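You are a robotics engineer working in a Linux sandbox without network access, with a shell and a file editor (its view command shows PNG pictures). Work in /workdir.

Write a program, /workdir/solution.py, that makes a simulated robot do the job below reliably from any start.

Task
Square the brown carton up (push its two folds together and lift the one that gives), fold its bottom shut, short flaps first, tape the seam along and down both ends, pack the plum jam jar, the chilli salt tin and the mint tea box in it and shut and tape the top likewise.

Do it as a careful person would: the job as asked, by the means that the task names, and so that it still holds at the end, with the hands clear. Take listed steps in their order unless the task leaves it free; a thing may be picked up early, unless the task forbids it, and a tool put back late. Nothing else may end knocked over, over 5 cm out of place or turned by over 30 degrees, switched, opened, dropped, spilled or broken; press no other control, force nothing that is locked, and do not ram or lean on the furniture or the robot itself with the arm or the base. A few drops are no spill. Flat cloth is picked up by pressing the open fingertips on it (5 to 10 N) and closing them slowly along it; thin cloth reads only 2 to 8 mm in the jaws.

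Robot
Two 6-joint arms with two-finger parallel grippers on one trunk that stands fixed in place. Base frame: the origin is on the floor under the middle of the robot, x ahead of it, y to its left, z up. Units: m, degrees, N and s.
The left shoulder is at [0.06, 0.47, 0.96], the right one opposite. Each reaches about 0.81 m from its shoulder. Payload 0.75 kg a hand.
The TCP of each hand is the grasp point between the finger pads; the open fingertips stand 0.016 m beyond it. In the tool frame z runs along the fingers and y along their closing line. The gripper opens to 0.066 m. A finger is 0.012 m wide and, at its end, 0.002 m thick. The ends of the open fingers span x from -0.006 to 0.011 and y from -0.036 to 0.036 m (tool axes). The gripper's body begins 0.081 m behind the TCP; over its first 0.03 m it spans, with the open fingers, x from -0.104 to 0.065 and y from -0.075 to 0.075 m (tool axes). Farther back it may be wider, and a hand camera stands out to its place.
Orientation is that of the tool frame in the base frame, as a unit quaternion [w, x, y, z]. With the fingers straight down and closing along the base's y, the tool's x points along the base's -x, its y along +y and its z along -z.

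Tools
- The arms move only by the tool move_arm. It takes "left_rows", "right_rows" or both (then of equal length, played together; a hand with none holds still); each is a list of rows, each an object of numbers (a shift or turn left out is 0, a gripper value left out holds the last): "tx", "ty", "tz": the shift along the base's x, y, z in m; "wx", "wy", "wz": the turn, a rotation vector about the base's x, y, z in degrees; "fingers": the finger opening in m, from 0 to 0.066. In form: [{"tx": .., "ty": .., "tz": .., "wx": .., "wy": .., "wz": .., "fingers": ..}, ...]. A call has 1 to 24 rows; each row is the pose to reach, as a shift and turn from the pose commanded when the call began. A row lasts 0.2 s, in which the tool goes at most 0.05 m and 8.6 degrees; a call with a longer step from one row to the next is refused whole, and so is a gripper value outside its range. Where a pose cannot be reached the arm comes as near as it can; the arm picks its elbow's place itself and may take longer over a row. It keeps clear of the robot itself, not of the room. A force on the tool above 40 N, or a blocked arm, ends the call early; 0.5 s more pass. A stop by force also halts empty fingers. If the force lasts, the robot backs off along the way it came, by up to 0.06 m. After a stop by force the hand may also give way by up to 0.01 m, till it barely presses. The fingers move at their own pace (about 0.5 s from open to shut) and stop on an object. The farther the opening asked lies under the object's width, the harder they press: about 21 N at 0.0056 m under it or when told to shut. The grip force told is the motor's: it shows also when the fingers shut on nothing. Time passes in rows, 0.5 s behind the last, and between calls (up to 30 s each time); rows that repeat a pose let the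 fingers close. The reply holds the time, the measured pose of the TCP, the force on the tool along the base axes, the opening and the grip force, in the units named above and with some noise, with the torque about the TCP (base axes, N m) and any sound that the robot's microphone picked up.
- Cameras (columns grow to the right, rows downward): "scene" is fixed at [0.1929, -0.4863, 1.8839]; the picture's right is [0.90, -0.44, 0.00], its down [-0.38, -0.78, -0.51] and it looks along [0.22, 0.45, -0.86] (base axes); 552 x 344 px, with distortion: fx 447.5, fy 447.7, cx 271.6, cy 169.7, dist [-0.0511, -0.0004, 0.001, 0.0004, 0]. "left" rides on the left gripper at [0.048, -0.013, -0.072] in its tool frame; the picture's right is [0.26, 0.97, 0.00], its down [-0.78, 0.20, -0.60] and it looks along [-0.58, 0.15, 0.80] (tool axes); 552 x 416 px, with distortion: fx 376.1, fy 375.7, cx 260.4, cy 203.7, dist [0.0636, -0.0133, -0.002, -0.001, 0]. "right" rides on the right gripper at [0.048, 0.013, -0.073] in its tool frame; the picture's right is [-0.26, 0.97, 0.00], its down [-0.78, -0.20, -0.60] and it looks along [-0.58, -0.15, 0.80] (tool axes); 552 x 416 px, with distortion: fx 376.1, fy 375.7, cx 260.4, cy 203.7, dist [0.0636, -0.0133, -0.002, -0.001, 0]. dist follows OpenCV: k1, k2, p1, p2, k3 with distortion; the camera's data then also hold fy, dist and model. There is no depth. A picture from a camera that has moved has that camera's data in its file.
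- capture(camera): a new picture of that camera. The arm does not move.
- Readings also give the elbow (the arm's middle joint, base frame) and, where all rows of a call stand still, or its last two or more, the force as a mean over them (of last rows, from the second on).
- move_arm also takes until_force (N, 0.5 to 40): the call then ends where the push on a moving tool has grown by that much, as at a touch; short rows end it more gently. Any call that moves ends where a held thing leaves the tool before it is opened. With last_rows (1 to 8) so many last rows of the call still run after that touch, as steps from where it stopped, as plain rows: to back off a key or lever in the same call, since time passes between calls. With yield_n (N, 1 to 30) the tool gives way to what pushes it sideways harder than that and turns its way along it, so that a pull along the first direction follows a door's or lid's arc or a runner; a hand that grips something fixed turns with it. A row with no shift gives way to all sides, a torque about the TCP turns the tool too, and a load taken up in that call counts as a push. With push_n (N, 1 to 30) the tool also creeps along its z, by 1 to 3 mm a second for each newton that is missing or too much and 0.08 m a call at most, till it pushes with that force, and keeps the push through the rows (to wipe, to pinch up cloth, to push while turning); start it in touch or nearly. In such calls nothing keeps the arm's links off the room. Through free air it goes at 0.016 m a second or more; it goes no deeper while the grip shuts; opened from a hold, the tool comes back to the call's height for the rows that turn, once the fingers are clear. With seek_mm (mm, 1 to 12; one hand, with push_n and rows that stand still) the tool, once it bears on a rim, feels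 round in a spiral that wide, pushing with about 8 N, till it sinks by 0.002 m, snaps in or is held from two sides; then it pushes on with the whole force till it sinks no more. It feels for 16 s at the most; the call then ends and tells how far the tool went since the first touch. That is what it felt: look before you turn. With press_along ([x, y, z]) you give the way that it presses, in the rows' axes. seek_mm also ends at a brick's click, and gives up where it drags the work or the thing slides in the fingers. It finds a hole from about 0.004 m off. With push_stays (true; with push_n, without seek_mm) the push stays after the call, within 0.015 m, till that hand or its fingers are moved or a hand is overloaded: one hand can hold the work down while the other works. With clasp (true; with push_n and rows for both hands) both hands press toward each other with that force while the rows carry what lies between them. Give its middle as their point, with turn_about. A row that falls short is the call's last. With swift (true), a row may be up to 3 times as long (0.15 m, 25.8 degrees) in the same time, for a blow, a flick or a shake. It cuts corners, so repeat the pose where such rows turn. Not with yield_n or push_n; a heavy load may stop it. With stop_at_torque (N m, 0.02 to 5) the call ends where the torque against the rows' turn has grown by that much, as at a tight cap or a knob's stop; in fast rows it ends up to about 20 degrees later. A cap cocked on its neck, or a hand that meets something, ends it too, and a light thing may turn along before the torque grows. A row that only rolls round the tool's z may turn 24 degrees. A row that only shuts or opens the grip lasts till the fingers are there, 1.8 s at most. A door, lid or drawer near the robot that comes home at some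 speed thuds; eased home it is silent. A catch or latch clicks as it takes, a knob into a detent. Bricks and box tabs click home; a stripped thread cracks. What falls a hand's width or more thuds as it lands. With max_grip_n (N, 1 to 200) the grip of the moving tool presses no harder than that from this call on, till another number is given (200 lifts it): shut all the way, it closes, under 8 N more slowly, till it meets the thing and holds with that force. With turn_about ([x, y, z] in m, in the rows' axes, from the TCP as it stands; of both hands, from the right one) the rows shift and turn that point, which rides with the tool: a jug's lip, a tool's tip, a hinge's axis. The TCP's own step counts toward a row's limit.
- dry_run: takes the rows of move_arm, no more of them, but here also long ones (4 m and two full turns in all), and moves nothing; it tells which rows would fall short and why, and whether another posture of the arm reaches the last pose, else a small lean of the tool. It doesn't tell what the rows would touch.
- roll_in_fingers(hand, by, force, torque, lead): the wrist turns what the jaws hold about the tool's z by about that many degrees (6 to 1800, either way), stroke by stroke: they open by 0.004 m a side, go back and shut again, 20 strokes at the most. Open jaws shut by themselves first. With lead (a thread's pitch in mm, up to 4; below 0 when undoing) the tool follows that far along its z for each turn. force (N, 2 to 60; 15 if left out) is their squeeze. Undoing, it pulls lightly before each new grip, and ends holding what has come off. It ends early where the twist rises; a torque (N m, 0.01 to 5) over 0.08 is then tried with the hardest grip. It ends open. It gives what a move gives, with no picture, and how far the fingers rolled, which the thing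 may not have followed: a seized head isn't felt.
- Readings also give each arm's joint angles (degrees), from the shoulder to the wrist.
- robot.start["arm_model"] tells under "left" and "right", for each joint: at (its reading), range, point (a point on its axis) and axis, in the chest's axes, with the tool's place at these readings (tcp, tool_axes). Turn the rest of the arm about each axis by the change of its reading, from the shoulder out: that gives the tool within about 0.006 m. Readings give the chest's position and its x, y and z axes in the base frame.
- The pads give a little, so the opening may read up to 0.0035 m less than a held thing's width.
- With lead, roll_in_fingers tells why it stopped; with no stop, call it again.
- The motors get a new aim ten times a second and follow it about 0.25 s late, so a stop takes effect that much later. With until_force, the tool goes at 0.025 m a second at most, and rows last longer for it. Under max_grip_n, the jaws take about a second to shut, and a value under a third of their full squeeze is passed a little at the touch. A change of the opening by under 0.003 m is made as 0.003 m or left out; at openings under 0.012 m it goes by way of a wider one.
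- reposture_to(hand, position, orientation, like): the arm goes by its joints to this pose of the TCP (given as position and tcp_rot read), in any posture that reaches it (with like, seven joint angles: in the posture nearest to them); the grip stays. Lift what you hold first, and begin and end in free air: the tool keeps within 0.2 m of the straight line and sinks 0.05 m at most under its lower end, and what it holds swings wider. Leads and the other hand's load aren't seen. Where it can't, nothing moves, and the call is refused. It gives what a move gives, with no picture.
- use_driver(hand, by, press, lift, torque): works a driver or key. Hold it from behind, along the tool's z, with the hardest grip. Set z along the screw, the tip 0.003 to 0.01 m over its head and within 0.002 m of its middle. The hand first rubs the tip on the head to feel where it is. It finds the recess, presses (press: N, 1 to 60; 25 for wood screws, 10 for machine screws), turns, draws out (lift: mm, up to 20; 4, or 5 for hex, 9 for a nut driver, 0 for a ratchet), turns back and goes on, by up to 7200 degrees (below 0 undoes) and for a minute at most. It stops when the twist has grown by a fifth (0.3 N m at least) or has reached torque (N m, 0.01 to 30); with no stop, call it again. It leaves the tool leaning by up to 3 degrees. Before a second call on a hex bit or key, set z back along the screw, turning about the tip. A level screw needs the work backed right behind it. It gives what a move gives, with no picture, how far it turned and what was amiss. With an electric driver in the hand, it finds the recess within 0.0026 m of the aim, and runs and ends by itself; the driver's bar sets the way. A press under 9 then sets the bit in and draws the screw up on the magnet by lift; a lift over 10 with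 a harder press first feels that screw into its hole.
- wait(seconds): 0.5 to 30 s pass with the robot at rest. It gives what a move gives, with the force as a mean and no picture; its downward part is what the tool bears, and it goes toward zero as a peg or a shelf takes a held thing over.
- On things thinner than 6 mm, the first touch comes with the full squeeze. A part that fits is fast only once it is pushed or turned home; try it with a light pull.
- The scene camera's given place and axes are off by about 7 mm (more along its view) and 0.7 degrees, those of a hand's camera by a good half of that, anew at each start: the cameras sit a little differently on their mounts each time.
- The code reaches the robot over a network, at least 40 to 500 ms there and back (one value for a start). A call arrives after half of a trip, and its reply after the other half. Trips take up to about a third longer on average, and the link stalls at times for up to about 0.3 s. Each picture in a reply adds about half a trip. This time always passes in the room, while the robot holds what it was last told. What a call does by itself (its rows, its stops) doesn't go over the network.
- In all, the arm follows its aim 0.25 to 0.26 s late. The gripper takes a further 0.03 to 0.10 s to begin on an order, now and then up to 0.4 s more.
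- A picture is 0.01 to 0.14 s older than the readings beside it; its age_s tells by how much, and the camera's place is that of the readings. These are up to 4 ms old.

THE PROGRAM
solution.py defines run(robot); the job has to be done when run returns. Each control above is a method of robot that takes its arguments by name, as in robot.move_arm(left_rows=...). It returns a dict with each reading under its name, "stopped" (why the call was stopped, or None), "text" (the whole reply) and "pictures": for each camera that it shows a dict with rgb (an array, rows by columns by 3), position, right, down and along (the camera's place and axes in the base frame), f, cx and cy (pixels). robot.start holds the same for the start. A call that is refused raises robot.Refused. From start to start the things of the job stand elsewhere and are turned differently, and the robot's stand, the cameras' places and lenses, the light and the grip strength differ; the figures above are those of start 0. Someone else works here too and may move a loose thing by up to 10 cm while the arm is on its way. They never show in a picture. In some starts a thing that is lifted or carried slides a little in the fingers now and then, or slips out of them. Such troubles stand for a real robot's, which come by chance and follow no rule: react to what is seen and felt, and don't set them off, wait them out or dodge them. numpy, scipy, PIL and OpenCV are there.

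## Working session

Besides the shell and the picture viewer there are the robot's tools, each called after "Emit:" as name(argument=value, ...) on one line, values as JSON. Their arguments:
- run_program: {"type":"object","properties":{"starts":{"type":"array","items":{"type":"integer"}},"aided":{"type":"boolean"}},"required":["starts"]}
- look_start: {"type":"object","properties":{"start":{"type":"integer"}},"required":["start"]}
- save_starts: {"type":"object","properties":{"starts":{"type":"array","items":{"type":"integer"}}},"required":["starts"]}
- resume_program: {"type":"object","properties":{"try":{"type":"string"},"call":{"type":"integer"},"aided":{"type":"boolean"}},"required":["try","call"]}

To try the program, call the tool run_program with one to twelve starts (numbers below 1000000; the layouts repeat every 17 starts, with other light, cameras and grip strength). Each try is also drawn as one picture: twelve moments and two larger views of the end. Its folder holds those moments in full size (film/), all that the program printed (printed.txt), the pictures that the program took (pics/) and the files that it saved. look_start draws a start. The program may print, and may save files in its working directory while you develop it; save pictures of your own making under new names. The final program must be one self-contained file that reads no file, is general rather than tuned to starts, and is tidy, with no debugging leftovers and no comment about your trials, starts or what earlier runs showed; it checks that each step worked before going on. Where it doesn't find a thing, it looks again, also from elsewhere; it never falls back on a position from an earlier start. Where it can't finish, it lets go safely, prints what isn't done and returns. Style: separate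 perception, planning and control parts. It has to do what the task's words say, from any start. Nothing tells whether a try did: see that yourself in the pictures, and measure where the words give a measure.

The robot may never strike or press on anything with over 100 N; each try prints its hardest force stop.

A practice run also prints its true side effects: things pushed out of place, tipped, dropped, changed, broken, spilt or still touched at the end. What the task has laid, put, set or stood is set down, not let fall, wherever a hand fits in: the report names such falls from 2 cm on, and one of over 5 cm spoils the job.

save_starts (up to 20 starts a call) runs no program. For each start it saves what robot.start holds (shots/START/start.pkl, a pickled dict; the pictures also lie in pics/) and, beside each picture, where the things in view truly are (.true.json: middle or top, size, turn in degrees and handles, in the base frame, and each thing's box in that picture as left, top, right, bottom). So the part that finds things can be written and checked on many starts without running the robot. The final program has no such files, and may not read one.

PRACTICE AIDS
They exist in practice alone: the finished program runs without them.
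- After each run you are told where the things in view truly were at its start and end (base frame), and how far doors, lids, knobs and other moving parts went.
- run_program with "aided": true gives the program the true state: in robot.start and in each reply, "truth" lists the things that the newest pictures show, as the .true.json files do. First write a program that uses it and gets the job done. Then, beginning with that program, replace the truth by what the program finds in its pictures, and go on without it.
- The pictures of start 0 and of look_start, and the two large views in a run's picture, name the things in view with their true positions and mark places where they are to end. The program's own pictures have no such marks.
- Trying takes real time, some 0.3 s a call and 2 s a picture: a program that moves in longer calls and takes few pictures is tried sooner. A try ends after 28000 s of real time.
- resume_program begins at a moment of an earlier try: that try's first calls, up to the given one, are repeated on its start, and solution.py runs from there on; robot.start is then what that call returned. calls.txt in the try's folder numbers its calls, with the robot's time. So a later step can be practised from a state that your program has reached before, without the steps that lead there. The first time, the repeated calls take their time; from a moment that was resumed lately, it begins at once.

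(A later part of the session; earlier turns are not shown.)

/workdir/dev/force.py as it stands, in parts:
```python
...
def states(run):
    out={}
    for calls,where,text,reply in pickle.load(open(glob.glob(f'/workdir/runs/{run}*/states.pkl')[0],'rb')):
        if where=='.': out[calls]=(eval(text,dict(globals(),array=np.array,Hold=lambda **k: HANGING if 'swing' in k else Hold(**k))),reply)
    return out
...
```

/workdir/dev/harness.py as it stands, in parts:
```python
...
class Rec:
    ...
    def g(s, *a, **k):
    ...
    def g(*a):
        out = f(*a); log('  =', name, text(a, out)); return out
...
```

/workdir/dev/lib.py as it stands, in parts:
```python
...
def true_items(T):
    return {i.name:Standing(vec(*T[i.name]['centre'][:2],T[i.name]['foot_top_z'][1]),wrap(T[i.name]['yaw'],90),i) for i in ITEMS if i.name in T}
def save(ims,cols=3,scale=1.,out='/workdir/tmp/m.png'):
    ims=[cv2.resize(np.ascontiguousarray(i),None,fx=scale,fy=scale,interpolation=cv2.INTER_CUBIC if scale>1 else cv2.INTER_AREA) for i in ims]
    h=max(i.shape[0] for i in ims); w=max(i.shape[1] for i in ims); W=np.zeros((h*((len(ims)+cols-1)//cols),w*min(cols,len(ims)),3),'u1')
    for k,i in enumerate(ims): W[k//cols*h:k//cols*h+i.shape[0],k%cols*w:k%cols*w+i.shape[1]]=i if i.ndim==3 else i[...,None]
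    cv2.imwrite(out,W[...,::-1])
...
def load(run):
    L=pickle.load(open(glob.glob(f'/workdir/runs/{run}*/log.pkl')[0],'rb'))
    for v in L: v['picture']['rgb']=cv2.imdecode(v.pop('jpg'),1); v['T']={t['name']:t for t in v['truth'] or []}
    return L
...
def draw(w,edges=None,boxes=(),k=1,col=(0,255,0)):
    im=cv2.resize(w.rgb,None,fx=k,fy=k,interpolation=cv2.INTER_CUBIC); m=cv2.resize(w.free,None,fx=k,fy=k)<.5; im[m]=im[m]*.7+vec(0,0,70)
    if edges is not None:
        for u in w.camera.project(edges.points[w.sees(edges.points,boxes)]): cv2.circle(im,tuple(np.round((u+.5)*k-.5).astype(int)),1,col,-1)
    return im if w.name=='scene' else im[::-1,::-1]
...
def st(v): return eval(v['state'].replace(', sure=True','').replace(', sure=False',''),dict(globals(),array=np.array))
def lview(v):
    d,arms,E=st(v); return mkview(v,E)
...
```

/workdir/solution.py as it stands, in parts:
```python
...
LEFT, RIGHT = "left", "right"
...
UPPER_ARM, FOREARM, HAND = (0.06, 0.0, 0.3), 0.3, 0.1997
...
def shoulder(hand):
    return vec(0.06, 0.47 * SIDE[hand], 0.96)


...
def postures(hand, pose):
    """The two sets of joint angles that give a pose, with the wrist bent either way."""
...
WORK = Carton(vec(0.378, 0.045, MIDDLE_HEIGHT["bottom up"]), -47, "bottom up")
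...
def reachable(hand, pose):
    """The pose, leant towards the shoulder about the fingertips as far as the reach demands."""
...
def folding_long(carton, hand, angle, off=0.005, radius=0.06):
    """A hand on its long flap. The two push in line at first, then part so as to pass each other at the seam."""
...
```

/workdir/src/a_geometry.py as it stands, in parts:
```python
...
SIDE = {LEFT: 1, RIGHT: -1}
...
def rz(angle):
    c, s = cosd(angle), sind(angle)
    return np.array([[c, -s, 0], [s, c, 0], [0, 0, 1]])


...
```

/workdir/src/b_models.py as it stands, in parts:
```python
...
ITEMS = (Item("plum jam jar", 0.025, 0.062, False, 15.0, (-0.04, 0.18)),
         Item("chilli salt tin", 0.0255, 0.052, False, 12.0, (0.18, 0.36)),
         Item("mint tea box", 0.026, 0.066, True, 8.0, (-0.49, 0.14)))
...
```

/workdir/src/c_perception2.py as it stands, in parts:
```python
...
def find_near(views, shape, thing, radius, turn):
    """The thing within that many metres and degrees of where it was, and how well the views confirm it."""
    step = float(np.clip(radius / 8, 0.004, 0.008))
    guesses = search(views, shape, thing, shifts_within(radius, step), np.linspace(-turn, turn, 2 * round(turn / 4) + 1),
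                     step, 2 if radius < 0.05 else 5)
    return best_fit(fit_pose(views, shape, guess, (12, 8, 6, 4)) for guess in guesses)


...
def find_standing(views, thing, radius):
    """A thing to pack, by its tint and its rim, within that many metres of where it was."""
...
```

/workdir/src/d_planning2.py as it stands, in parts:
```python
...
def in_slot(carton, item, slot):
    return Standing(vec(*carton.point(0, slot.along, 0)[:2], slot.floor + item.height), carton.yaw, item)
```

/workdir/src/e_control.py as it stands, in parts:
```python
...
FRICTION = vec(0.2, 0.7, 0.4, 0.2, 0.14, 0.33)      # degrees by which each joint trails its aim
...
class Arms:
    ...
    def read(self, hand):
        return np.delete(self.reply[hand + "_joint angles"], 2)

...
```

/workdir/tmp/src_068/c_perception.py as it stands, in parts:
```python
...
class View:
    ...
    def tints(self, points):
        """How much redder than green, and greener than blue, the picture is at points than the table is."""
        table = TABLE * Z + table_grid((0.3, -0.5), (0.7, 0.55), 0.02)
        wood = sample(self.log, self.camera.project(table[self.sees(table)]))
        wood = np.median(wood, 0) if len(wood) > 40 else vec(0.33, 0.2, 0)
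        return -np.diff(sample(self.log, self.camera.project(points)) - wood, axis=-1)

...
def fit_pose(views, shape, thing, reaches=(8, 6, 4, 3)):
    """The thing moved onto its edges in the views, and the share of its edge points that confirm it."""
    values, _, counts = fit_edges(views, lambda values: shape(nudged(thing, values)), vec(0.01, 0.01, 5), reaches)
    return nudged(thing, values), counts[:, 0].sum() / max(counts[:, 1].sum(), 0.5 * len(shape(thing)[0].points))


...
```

```bash
cd /workdir; sed -n '/def shut_bottom/,/def shut_top/p' src/f_job.py; for s in 4 7; do awk '/fold_short_bottom pic/{f=1} /take_gun pic/{f=0} f' runs/075_start$s/dev.txt | grep -v "^>" | cut -c1-210 | sed 's/ F\[[^]]*\]//g; s/ w0//g' | tail -19; done
```

```text
    def shut_bottom(self):
        """Folds the long flaps from both sides at once, since the empty carton would slide."""
        arms = self.arms
        if max(self.carton.upper[2:]) < 25 and min(self.carton.upper[:2]) < 65:
            self.fold_short_bottom()
        self.approach_carton(lambda carton: both(lambda hand: shifted(self.long_hover(carton, hand), 0.04 * Z)))
        carton = self.carton
        arms.follow([both(lambda hand: self.long_hover(carton, hand))])
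        arms.settle(LEFT, RIGHT)
        start = min(*carton.upper[2:], 40)
        self.cartons = [replace(carton, upper=(90, 90, 50, 50), play=(0, 0, 48, 48))]
        for angle in np.linspace(start, 60, 5)[1:]:
            arms.follow([both(lambda hand: folding_long(carton, hand, angle))], speed=0.012,
                        push=both(lambda hand: flap_push(carton, hand, angle)))
        arms.follow([{LEFT: folding_long(carton, LEFT, left, radius=0.055), RIGHT: folding_long(carton, RIGHT, right)}
                     for left, right in ((75, 64), (90, 68))],
                    speed=0.008, push={LEFT: -11 * Z, RIGHT: flap_push(carton, RIGHT, 68)})
        self.lay_bar(carton)

    def shut_top(self):
   146 fold_short_bottom follow n3 L lack[-0 0 -1] R lack[-1 1 2]   
  = carton pics 58.. shares [0.78] cpu 1.0 found [378 44 864] -47.7 bot 1 [91 95 -0 -1] true [376 42 864] -47.3 bot 1 [90 93 0 0] 
   150 approach travel n19 L lack[0 1 1] R lack[0 -0 -2]   
  = carton pics 61.. shares [0.72] cpu 0.9 found [378 44 864] -47.4 bot 0 [95 94 0 0] true [376 42 864] -47.3 bot 1 [90 93 0 0] 
   154 shut_bottom follow n2 L lack[-0 0 1] R lack[-1 1 -4]   
   155 shut_bottom settle n1 R lack[-1 -0 7]   
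   156 shut_bottom settle n1 L lack[0 -0 -2] R lack[0 0 2]   
   157 shut_bottom settle n1 L lack[-0 -0 1] R lack[-1 -1 -9]   
   158 shut_bottom follow n4 L lack[3 -1 4] R lack[-6 4 -3]  | [378 40 864] -46.5 bot 2 [90 93 9 10] 
   159 shut_bottom follow n2 L lack[5 -1 5] R lack[-8 6 -5]  | [384 34 864] -45.8 bot 3 [90 93 15 27] 
   160 shut_bottom follow n2 L lack[7 -2 9] R lack[-9 6 -0]  | [394 24 864] -44.2 bot 3 [90 93 14 50] 
   161 shut_bottom follow n2 L lack[4 -2 10] R lack[6 -6 -2]  | [408 8 864] -44.1 bot 3 [90 93 3 56] 
   162 shut_bottom follow n6 L lack[7 -5 18] R lack[5 -5 -2]  | [399 -7 864] -44.8 bot 3 [90 93 2 60] 
   163 lay_bar move n6 R lack[-4 3 -1]  | [398 -1 864] -48.4 bot -0 [90 93 2 65] 
   164 lay_bar move n3 R lack[-4 4 11]  | [398 0 864] -50.3 bot -1 [90 93 1 90] 
   165 lay_bar shift n4 L lack[4 -3 4]  | [401 -3 864] -50.7 bot -1 [90 93 3 90] 
   166 lay_bar shift n3 L lack[-1 -0 1]  | [398 1 864] -50.7 bot -1 [90 93 1 90] 
   167 press_bar move n2 R lack[-4 4 12]   
  = carton pics 64.. shares [0.41, 0.49] cpu 1.2 found None true [398 1 864] -50.7 bot -1 [91 93 1 90] BAD
   143 approach travel n20 L lack[1 1 2]   
   144 approach travel n13 R lack[-3 2 -3]   
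  = carton pics 63.. shares [0.73] cpu 0.8 found [380 42 864] -46.5 bot -1 [95 94 0 1] true [380 40 864] -47.1 bot -1 [90 94 0 0] 
   148 shut_bottom follow n2 L lack[0 0 1] R lack[-2 0 -1]   
   149 shut_bottom settle n1 R lack[-1 -2 -3]   
   150 shut_bottom settle n1 L lack[0 0 -2] R lack[-2 -1 -3]   
   151 shut_bottom settle n1 L lack[-1 -0 3] R lack[-1 -2 -2]   
   152 shut_bottom follow n4 L lack[2 -3 6] R lack[-8 4 -4]  | [382 38 864] -46.1 bot 0 [90 94 10 10] 
   153 shut_bottom follow n2 L lack[3 -2 7] R lack[-9 5 -2]  | [390 31 864] -43.9 bot 3 [90 94 16 30] 
   154 shut_bottom follow n2 L lack[4 -2 8] R lack[-10 6 1]  | [401 22 864] -44.4 bot 3 [90 94 17 52] 
   155 shut_bottom follow n2 L lack[1 -4 12] R lack[7 -6 -4]  | [414 6 864] -44.1 bot 3 [90 93 6 52] 
   156 shut_bottom follow n6 L lack[4 -5 18] R lack[8 -6 -2]  | [410 -7 864] -44.6 bot 3 [90 93 5 59] 
   157 lay_bar move n6 R lack[-6 4 -2]  | [408 -0 864] -48.8 bot -2 [90 93 4 64] 
   158 lay_bar move n3 R lack[-7 3 -18]  | [407 0 864] -49.2 bot -2 [90 93 4 66] 
   159 lay_bar shift n4 L lack[4 -5 7]  | [410 -2 864] -49.7 bot -2 [90 93 5 66] 
   160 lay_bar shift n3 L lack[-2 0 -1]  | [406 1 864] -49.5 bot -2 [90 93 4 66] 
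   161 press_bar move n2 R lack[-6 1 -17]   
TROUBLE press_bar the long flaps do not go down
Trouble('the long flaps do not go down')
```

```bash
cd /workdir; cat > tmp/t.py <<'E'
exec(open('/workdir/dev/lib.py').read())
L=load('075_start9'); ims=[]
for i,v in enumerate(L):
    if ('see_roller' in v['where'] and 'tape_seam' in v['where']) or i in (92,95,101,104,107): print(i,v['camera'],v['where']); w=lview(v) if i>80 else None; ims.append(draw(w) if w else v['picture']['rgb'][::-1,::-1])
save(ims,3,.7)
E
python tmp/t.py
```

```text
65 right close_bottom/close/tape_seam/see_roller
92 right pack
95 right pack
101 right pack
104 right pack
107 right pack
```

View /workdir/tmp/m.png

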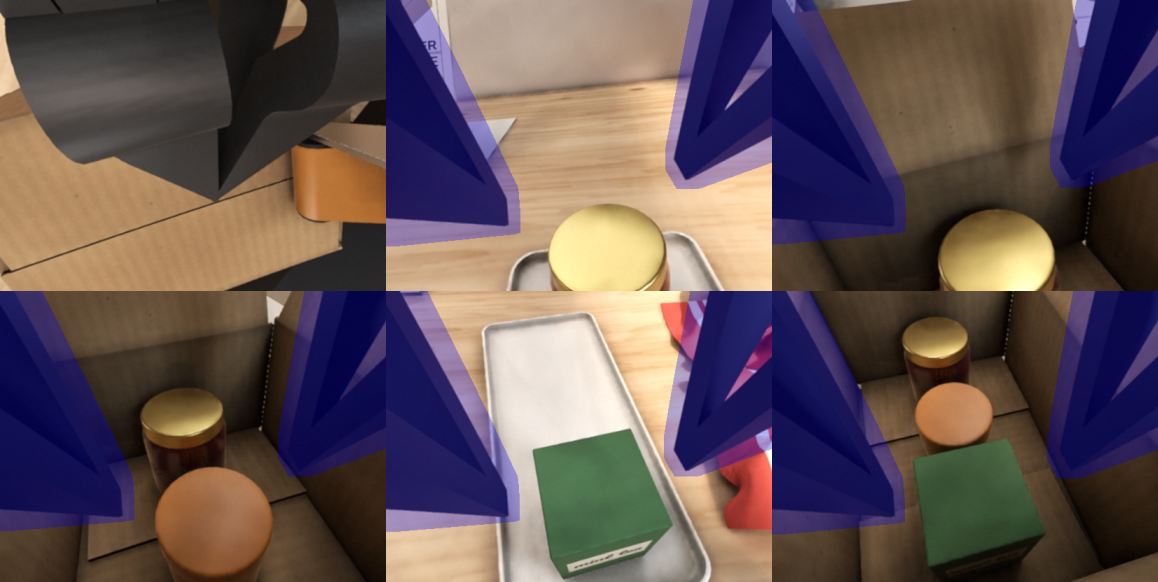

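```bash
cd /workdir; for r in 075_start9 074_start4 074_start0; do echo $r; grep " shut_bottom follow" runs/$r/dev.txt | cut -c1-210 | sed 's/ F\[[^]]*\]//g; s/ w0//g; s/shut_bottom follow//' | tail -5; done
```

```text
075_start9
   137  n4 L lack[4 -1 3] R lack[-5 4 3]  | [380 44 864] -45.6 bot 3 [98 98 12 10] 
   138  n2 L lack[5 -1 3] R lack[-7 6 1]  | [380 44 864] -45.6 bot 3 [98 98 27 22] 
   139  n2 L lack[4 0 4] R lack[-6 5 1]  | [380 44 864] -45.6 bot 3 [98 97 44 35] 
   140  n2 L lack[3 0 5] R lack[-5 4 2]  | [381 44 864] -45.6 bot 2 [92 92 60 56] 
   141  n6 L lack[19 13 -1] R lack[-5 1 2]  | [378 46 864] -45.8 bot 3 [92 92 90 66] 
074_start4
   162  n4 L lack[1 -1 2] R lack[-7 5 -1]  | [381 43 864] -46.9 bot 3 [88 93 10 9] 
   163  n2 L lack[1 -1 3] R lack[-8 6 -3]  | [381 43 864] -46.9 bot 2 [88 93 25 21] 
   164  n2 L lack[1 -1 4] R lack[-9 6 -2]  | [381 43 864] -46.9 bot 2 [88 93 41 34] 
   165  n2 L lack[1 -1 3] R lack[-6 4 -2]  | [381 43 864] -46.9 bot 2 [89 93 57 52] 
   166  n6 L lack[18 12 -1] R lack[-6 2 -1]  | [378 46 864] -47.3 bot 3 [90 93 90 61] 
074_start0
   141  n3 L lack[4 -0 2] R lack[-6 5 2]  | [379 48 864] -45.0 bot 1 [93 93 11 10] 
   142  n2 L lack[4 1 3] R lack[-10 6 2]  | [380 48 864] -45.0 bot 1 [93 93 27 20] 
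   143  n2 L lack[3 1 3] R lack[-10 7 0]  | [380 48 864] -45.0 bot 1 [93 93 43 34] 
   144  n2 L lack[4 0 3] R lack[-7 4 1]  | [380 48 864] -45.0 bot 1 [93 93 58 54] 
   145  n6 L lack[16 10 -1] R lack[-7 4 1]  | [377 48 864] -45.0 bot 3 [93 93 90 64] 
```

```bash
cd /workdir; for r in 063_start9 065_start9; do grep -n "def shut_\|def fold_long\|def shut(" runs/$r/solution.py; done; awk '/def shut_long|def fold_long/{f=1} /# ---- Taping/{f=0} f' runs/063_start9/solution.py | head -40; grep -A12 "shut_long\|fold_long" runs/063_start0/dev.txt | grep -v "^>" | cut -c1-170 | sed 's/ F\[[^]]*\]//g; s/ w0//g' | head -24
```

```text
1711:    def shut_bottom(self):
1728:    def shut_top(self):
1711:    def shut_bottom(self):
1728:    def shut_top(self):
```

```bash
cd /workdir; sed -n 1711,1727p runs/063_start9/solution.py; for r in 063_start9 063_start0 063_start4 066_start0 070_start9; do echo $r; grep " shut_bottom \(follow\|move\)" runs/$r/dev.txt | cut -c1-210 | sed 's/ F\[[^]]*\]//g; s/ w0//g; s/shut_bottom follow//' | tail -5; done; cat > tmp/r.py <<'E'
exec(open('/workdir/dev/lib.py').read())
def wd(p,h=LEFT): return np.linalg.norm(p.p-HAND*p.R[:,2]-shoulder(h))
for a,off in ((0,.026),(0,.005),(30,.005),(60,.005),(68,.005)):
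    p=folding_long(WORK,RIGHT,a,off); print(a,wd(p,RIGHT),postures(RIGHT,reachable(RIGHT,p))[0].round())
E
python tmp/r.py
```

```text
    def shut_bottom(self):
        """Folds the long flaps from both sides at once, since the empty carton would slide."""
        arms = self.arms
        if max(self.carton.upper[2:]) < 25 and min(self.carton.upper[:2]) < 65:
            self.fold_short_bottom()
        self.approach_carton(lambda carton: both(lambda hand: shifted(self.long_hover(carton, hand), 0.04 * Z)))
        carton = self.carton
        arms.follow([both(lambda hand: self.long_hover(carton, hand))])
        arms.settle(LEFT, RIGHT)
        start = min(*carton.upper[2:], 40)
        self.cartons = [replace(carton, upper=(90, 90, 50, 50), play=(0, 0, 48, 48))]
        arms.follow([both(lambda hand: folding_long(carton, hand, angle)) for angle in np.linspace(start, 60, 6)],
                    speed=0.012)
        arms.follow([{LEFT: folding_long(carton, LEFT, 90, radius=0.052), RIGHT: barring(carton, -0.012, 0.02, -0.012)}],
                    speed=0.008, push={LEFT: -7 * Z, RIGHT: -4 * Z})
        self.lay_bar(carton)

063_start9
063_start0
063_start4
066_start0
070_start9
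   139  n4 L lack[5 2 1] R lack[-4 4 -4]  | [384 18 864] -38.5 bot 3 [98 98 11 10] 
   140  n2 L lack[5 3 1] R lack[-7 5 -0]  | [384 18 864] -38.4 bot 3 [98 98 26 22] 
   141  n2 L lack[5 4 1] R lack[-8 5 0]  | [384 18 864] -38.4 bot 3 [98 98 42 36] 
   142  n2 L lack[5 4 1] R lack[-5 3 2]  | [384 18 864] -38.5 bot 3 [98 98 57 55] 
   143  n6 L lack[19 12 -1] R lack[-6 2 1]  | [378 22 864] -38.9 bot 3 [98 98 90 62] 
0 0.5984172828735794 [36. 50. 31. 35. 93. 99.]
0 0.5965282451450922 [ 39.  50.  32.  35.  92. 101.]
30 0.5818576366097468 [39. 47. 44. 45. 84. 95.]
60 0.565463302760225 [39. 47. 53. 56. 78. 86.]
68 0.5461577659925331 [39. 42. 63. 57. 75. 82.]
```

```bash
cd /workdir; cat > tmp/t.py <<'E'
exec(open('/workdir/dev/lib.py').read())
import re
for run in ('075_start9','075_start4','075_start7','074_start0'):
    S=[x for x in pickle.load(open(f'/workdir/runs/{run}/states.pkl','rb')) if x[1]=='.']
    kind={int(m[1]):(m[2],m[3],m[4]) for l in open(f'/workdir/runs/{run}/dev.txt') if (m:=re.match(r'\s+(\d+) (\S+) (\S+) n\d+ (.*)',l))}
    for h in SIDE:
        R=[]
        for c,_,text,r in S:
            if c in kind and kind[c][1] in ('travel','settle','step_aside') and (h[0].upper()+' lack') in kind[c][2]:
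                d,arms,E=st(dict(state=text)); a=arms[h]
                if a.load.weight: continue
                lack=a.goal-a.offsets-np.delete(r[h+'_joint angles'],2)
                R.append(np.r_[a.way,lack+a.bias+FRICTION*a.way,kind[c][1]=='settle'])
        R=np.array(R); out=[]
        for j in range(6):
            o=''
            for m in (0,1):
                k=(R[:,12]==m)&(np.abs(R[:,j])>.99); A=np.c_[R[k,j],np.ones(k.sum())]; y=R[k,6+j]
                if k.sum()>3: x=np.linalg.lstsq(A,y,rcond=None)[0]; o+='%5.2f(%4.2f)'%(x[0],np.std(y-A@x))
            out.append(o)
        print(run[4:],h[0],len(R),' | '.join(out))
E
python tmp/t.py
```

```text
start9 l 33  0.26(0.10) 0.35(0.04) |  0.71(0.21) 0.71(0.11) |  0.51(0.28) 0.45(0.14) |  0.23(0.22) 0.30(0.14) |  0.13(0.22) 0.10(0.06) |  0.25(0.21) 0.26(0.19)
start9 r 31  0.23(0.15) 0.32(0.08) |  0.71(0.20) 0.94(0.22) |  0.54(0.18) 0.57(0.48) |  0.17(0.20)-0.08(0.28) |  0.18(0.16) 0.05(0.31) |  0.32(0.23) 0.03(0.38)
start4 l 32  0.27(0.29) 0.29(0.12) |  0.74(0.25) 0.54(0.09) |  0.53(0.22) 0.38(0.10) |  0.22(0.22) 0.18(0.70) |  0.20(0.34) 0.03(0.10) |  0.47(0.65) 0.62(0.59)
start4 r 23  0.24(0.11) 0.26(0.00) |  0.81(0.20) 0.71(0.15) |  0.56(0.24)-0.19(0.23) |  0.05(0.25) 0.17(0.04) |  0.11(0.16)-0.08(0.04) |  0.37(0.25) 0.28(0.15)
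start7 l 24  0.21(0.15) 0.25(0.06) |  0.64(0.33) 0.58(0.16) |  0.53(0.36) 0.42(0.18) |  0.26(0.23)-0.01(0.13) |  0.23(0.22) 0.12(0.09) |  0.41(0.24) 0.09(0.06)
start7 r 24  0.19(0.18) |  0.75(0.26) |  0.41(0.51) |  0.10(0.20) |  0.20(0.27) |  0.48(0.27)
start0 l 28  0.34(0.51) 0.26(0.08) |  0.69(0.24) 0.61(0.14) |  0.37(0.40) 0.34(0.14) |  0.30(0.34) 0.01(0.89) |  0.22(0.36) 0.10(0.16) |  0.31(0.33) 0.06(0.84)
start0 r 25  0.14(0.09) 0.24(0.07) |  0.74(0.23) 0.68(0.18) |  0.61(0.36) 0.11(0.45) |  0.21(0.10) 0.05(0.14) |  0.16(0.21)-0.03(0.33) |  0.43(0.20) 0.18(0.18)
```

```bash
cd /workdir; cat > tmp/t.py <<'E'
exec(open('/workdir/dev/lib.py').read())
L=load('075_start9')
ring=np.array([rz(turn) @ X * 0.018 for turn in range(0, 360, 30)])
for i,item in ((95,0),(101,1),(107,2)):
    w=lview(L[i]); d,_,_=st(L[i]); it=ITEMS[item]; g=in_slot(d['cartons'][0],it,d['slots'][it]); f,s=find_standing([w],g,.02)
    f2,s2=find_near([w],top_shape,g,.02,8)
    print(i,(f.centre-g.centre).round(4),round(s,2),'tint',np.median(w.tints(f.centre+ring),0).round(2),it.tint,'edges only',(f2.centre-g.centre).round(4),round(s2,2),round(f2.yaw-g.yaw), 'true',(true_items(L[i]['T'])[it.name].centre-g.centre).round(4))
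for i,item in ((92,0),(98,1),(104,2)):
    w=lview(L[i]); ws=lview(L[i-1]); d,_,_=st(L[i]); it=ITEMS[item]; g=d['things'][it]
    for V in ([w],[ws],[ws,w]):
        f,s=find_standing(V,g,.02); print(i,len(V),V[0].name,(f.centre-g.centre).round(4),round(s,2),'tint',np.median(V[-1].tints(f.centre+ring),0).round(2),it.tint,fit_pose(V,top_shape,f,(6,4))[1].round(2))
E
python tmp/t.py; awk '/turn_over pic/{f=1} f' runs/075_start9/dev.txt | grep -v "^>\|  = " | cut -c1-190 | sed 's/ F\[[^]]*\]//g; s/ w0//g' | head -52
```

```text
95 [-0.001 -0.     0.   ] 0.57 tint [-0.04  0.22] (-0.04, 0.18) edges only [-0.001 -0.     0.   ] 0.64 -8 true [ 0.008  0.001 -0.001]
101 [0.003 0.    0.   ] 0.71 tint [0.18 0.08] (0.18, 0.36) edges only [0.003 0.    0.   ] 0.88 -4 true [0.009 0.002 0.004]
107 [0.001 0.002 0.   ] 0.48 tint [-0.46  0.07] (-0.49, 0.14) edges only [0.001 0.002 0.   ] 0.46 1 true [ 0.006  0.003 -0.001]
92 1 right [ 0. -0.  0.] 0.57 tint [-0.04  0.14] (-0.04, 0.18) 0.58
92 1 scene [-0.02  0.    0.  ] 0.0 tint [-0.13 -0.22] (-0.04, 0.18) 0.0
92 2 scene [ 0. -0.  0.] 0.57 tint [-0.04  0.14] (-0.04, 0.18) 0.58
98 1 right [ 0.001 -0.002  0.   ] 0.74 tint [0.23 0.29] (0.18, 0.36) 0.85
98 1 scene [-0.02  0.    0.  ] 0.0 tint [-0.06 -0.16] (0.18, 0.36) 0.0
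98 2 scene [ 0.001 -0.002  0.   ] 0.74 tint [0.23 0.29] (0.18, 0.36) 0.85
104 1 right [ 0.001 -0.002  0.   ] 0.54 tint [-0.48  0.17] (-0.49, 0.14) 0.58
104 1 scene [-0.016  0.008  0.   ] 0.0 tint [-0.2  -0.14] (-0.49, 0.14) 0.0
104 2 scene [ 0.001 -0.002  0.   ] 0.54 tint [-0.48  0.17] (-0.49, 0.14) 0.58
   222 turn_over step_aside n13 R lack[1 -1 -1] w66   
   224 turn_over travel n21 L lack[1 1 -1] w66   
   225 turn_over travel n9 L lack[1 2 -2] w66   
   229 turn_over follow n4 L lack[0 -1 -3] w66 R lack[1 -0 -0]   
   230 turn_over settle n1 L lack[-1 -0 1] w66   
   231 turn_over settle n1 R lack[-1 0 -2]   
   232 turn_over settle n1 R lack[0 0 -0]   
   233 turn_over follow n3 L lack[-0 2 2] w66 R lack[2 -1 -1]  | [374 47 864] -43.3 bot 3 [93 92 90 90] 
   234 turn_over follow n2 L lack[-0 1 3] w66 R lack[1 -0 2]  | [376 46 870] -43.1 bot 3 [93 92 90 90] 
   235 turn_over follow n6 L lack[-2 2 3] w66 R lack[3 -3 0]  | [364 32 885] -25.2 bot 3 [93 92 90 90] 
   236 turn_over follow n5 L lack[-1 3 1] w66 R lack[3 -1 1]  | [360 33 901] -25.8 bot 3 [93 92 90 90] 
   237 turn_over follow n6 L lack[-0 2 2] w66 R lack[1 -1 -1]  | [358 34 900] -26.7 bot 3 [93 92 90 90] 
   238 turn_over follow n5 L lack[-1 2 1] w66 R lack[1 -2 -1]  | [360 34 895] -27.5 lyi 3 [93 92 90 90] 
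   239 turn_over follow n4 L lack[-1 2 1] w66 R lack[1 -2 -2]  | [362 32 891] -28.1 lyi 3 [93 92 90 90] 
   240 turn_over follow n5 L lack[-2 2 2] w66 R lack[0 -2 -1]  | [366 32 883] -28.8 lyi 3 [93 92 90 90] 
   241 turn_over follow n5 L lack[-0 2 2] w66 R lack[0 -2 -0]  | [370 29 876] -29.4 upr -3 [0 -0 1 ?] 
   242 turn_over follow n6 L lack[0 2 2] w66 R lack[1 -2 -1]  | [374 26 867] -30.0 upr -3 [0 -0 1 ?] 
   243 turn_over follow n5 L lack[0 2 3] w66 R lack[1 -1 -1]  | [377 24 839] -30.3 upr -3 [0 -0 1 ?] 
   244 turn_over follow n7 L lack[1 2 2] w66 R lack[-1 -1 -1]  | [397 11 815] -42.3 upr -3 [0 -0 1 ?] 
   245 turn_over follow n3 L lack[2 2 5] w66 R lack[-1 -1 -1]  | [396 11 792] -42.3 upr -3 [-0 0 1 ?] 
   246 turn_over follow n3 L lack[0 1 1] w66 R lack[-1 -0 -0]  | [396 10 790] -42.3 upr -3 [-0 0 1 ?] 
   247 turn_over follow n6 L lack[1 3 4] w66 R lack[-1 0 0]   
   252 approach travel n21 L lack[-0 1 2]  | [396 10 790] -42.3 upr -3 [-0 0 1 1] 
   253 approach travel n3 L lack[-1 0 -0]   
   254 approach travel n19 R lack[1 -1 1]   
   258 spread_flaps follow n2 L lack[-1 -0 -2] R lack[1 -1 -1]   
   259 spread_flaps follow n10 L lack[9 14 -6] R lack[-5 -2 -7]  | [394 5 790] -43.3 upr -3 [-50 -52 1 1] 
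   260 spread_flaps follow n5 L lack[1 0 2] R lack[-0 1 1]  | [395 8 790] -43.1 upr -3 [-23 -24 1 1] 
   261 spread_flaps shift n2 L lack[1 -1 2] R lack[-1 1 1]   
   262 approach travel n7 R lack[-2 1 -1]   
   263 approach travel n10 L lack[0 2 -1]   
   267 spread_flaps follow n2 L lack[1 2 0] R lack[1 -1 -1]   
   268 spread_flaps follow n10 L lack[-7 4 -9] R lack[12 -15 -7]  | [390 17 790] -42.1 upr -3 [-23 -24 -46 -53] 
   269 spread_flaps follow n5 L lack[2 0 2] R lack[0 -0 1]  | [390 16 790] -41.8 upr -3 [-23 -24 -21 -25] 
   270 spread_flaps shift n2 L lack[0 1 0] R lack[-0 0 1]   
   271 spread_flaps step_aside n20 L lack[-0 0 -1] R lack[0 -1 -0]   
   274 approach travel n16 R lack[1 1 1] w66  | [390 16 790] -41.8 upr -3 [? -24 ? -25] 
   277 pack move n1 R lack[0 0 -0] w66  | [391 16 790] -42.0 upr -3 [? -24 ? -25] 
   278 pack move n3 R lack[-0 0 -0] w66   
   279 pack grip n1 R lack[-1 -0 0] w51   
   280 pack shift n6 R lack[1 1 4] w51  | [390 16 790] -41.8 upr -3 [? -24 ? -25] 
   281 approach travel n17 R lack[5 -3 -0] w51  | [390 16 790] -41.8 upr -3 [-23 -24 -21 -25] 
   284 pack move n4 R lack[3 -2 -0] w51   
   285 pack settle n1 R lack[-2 1 1] w51   
   286 pack settle n1 R lack[-1 1 5] w51   
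   287 pack settle n1 R lack[-1 1 2] w51   
   288 pack move n6 R lack[-1 0 -5] w51   
   289 pack move n3 R lack[-1 1 -6] w51   
   290 pack grip n1 R lack[-0 1 -4] w66   
   291 pack shift n4 R lack[1 0 -3] w66   
   293 pack move n4 R lack[0 -0 -6] w66   
   295 approach travel n19 R lack[0 -1 -1] w66  | [390 16 790] -41.8 upr -3 [? -24 ? -25] 
```

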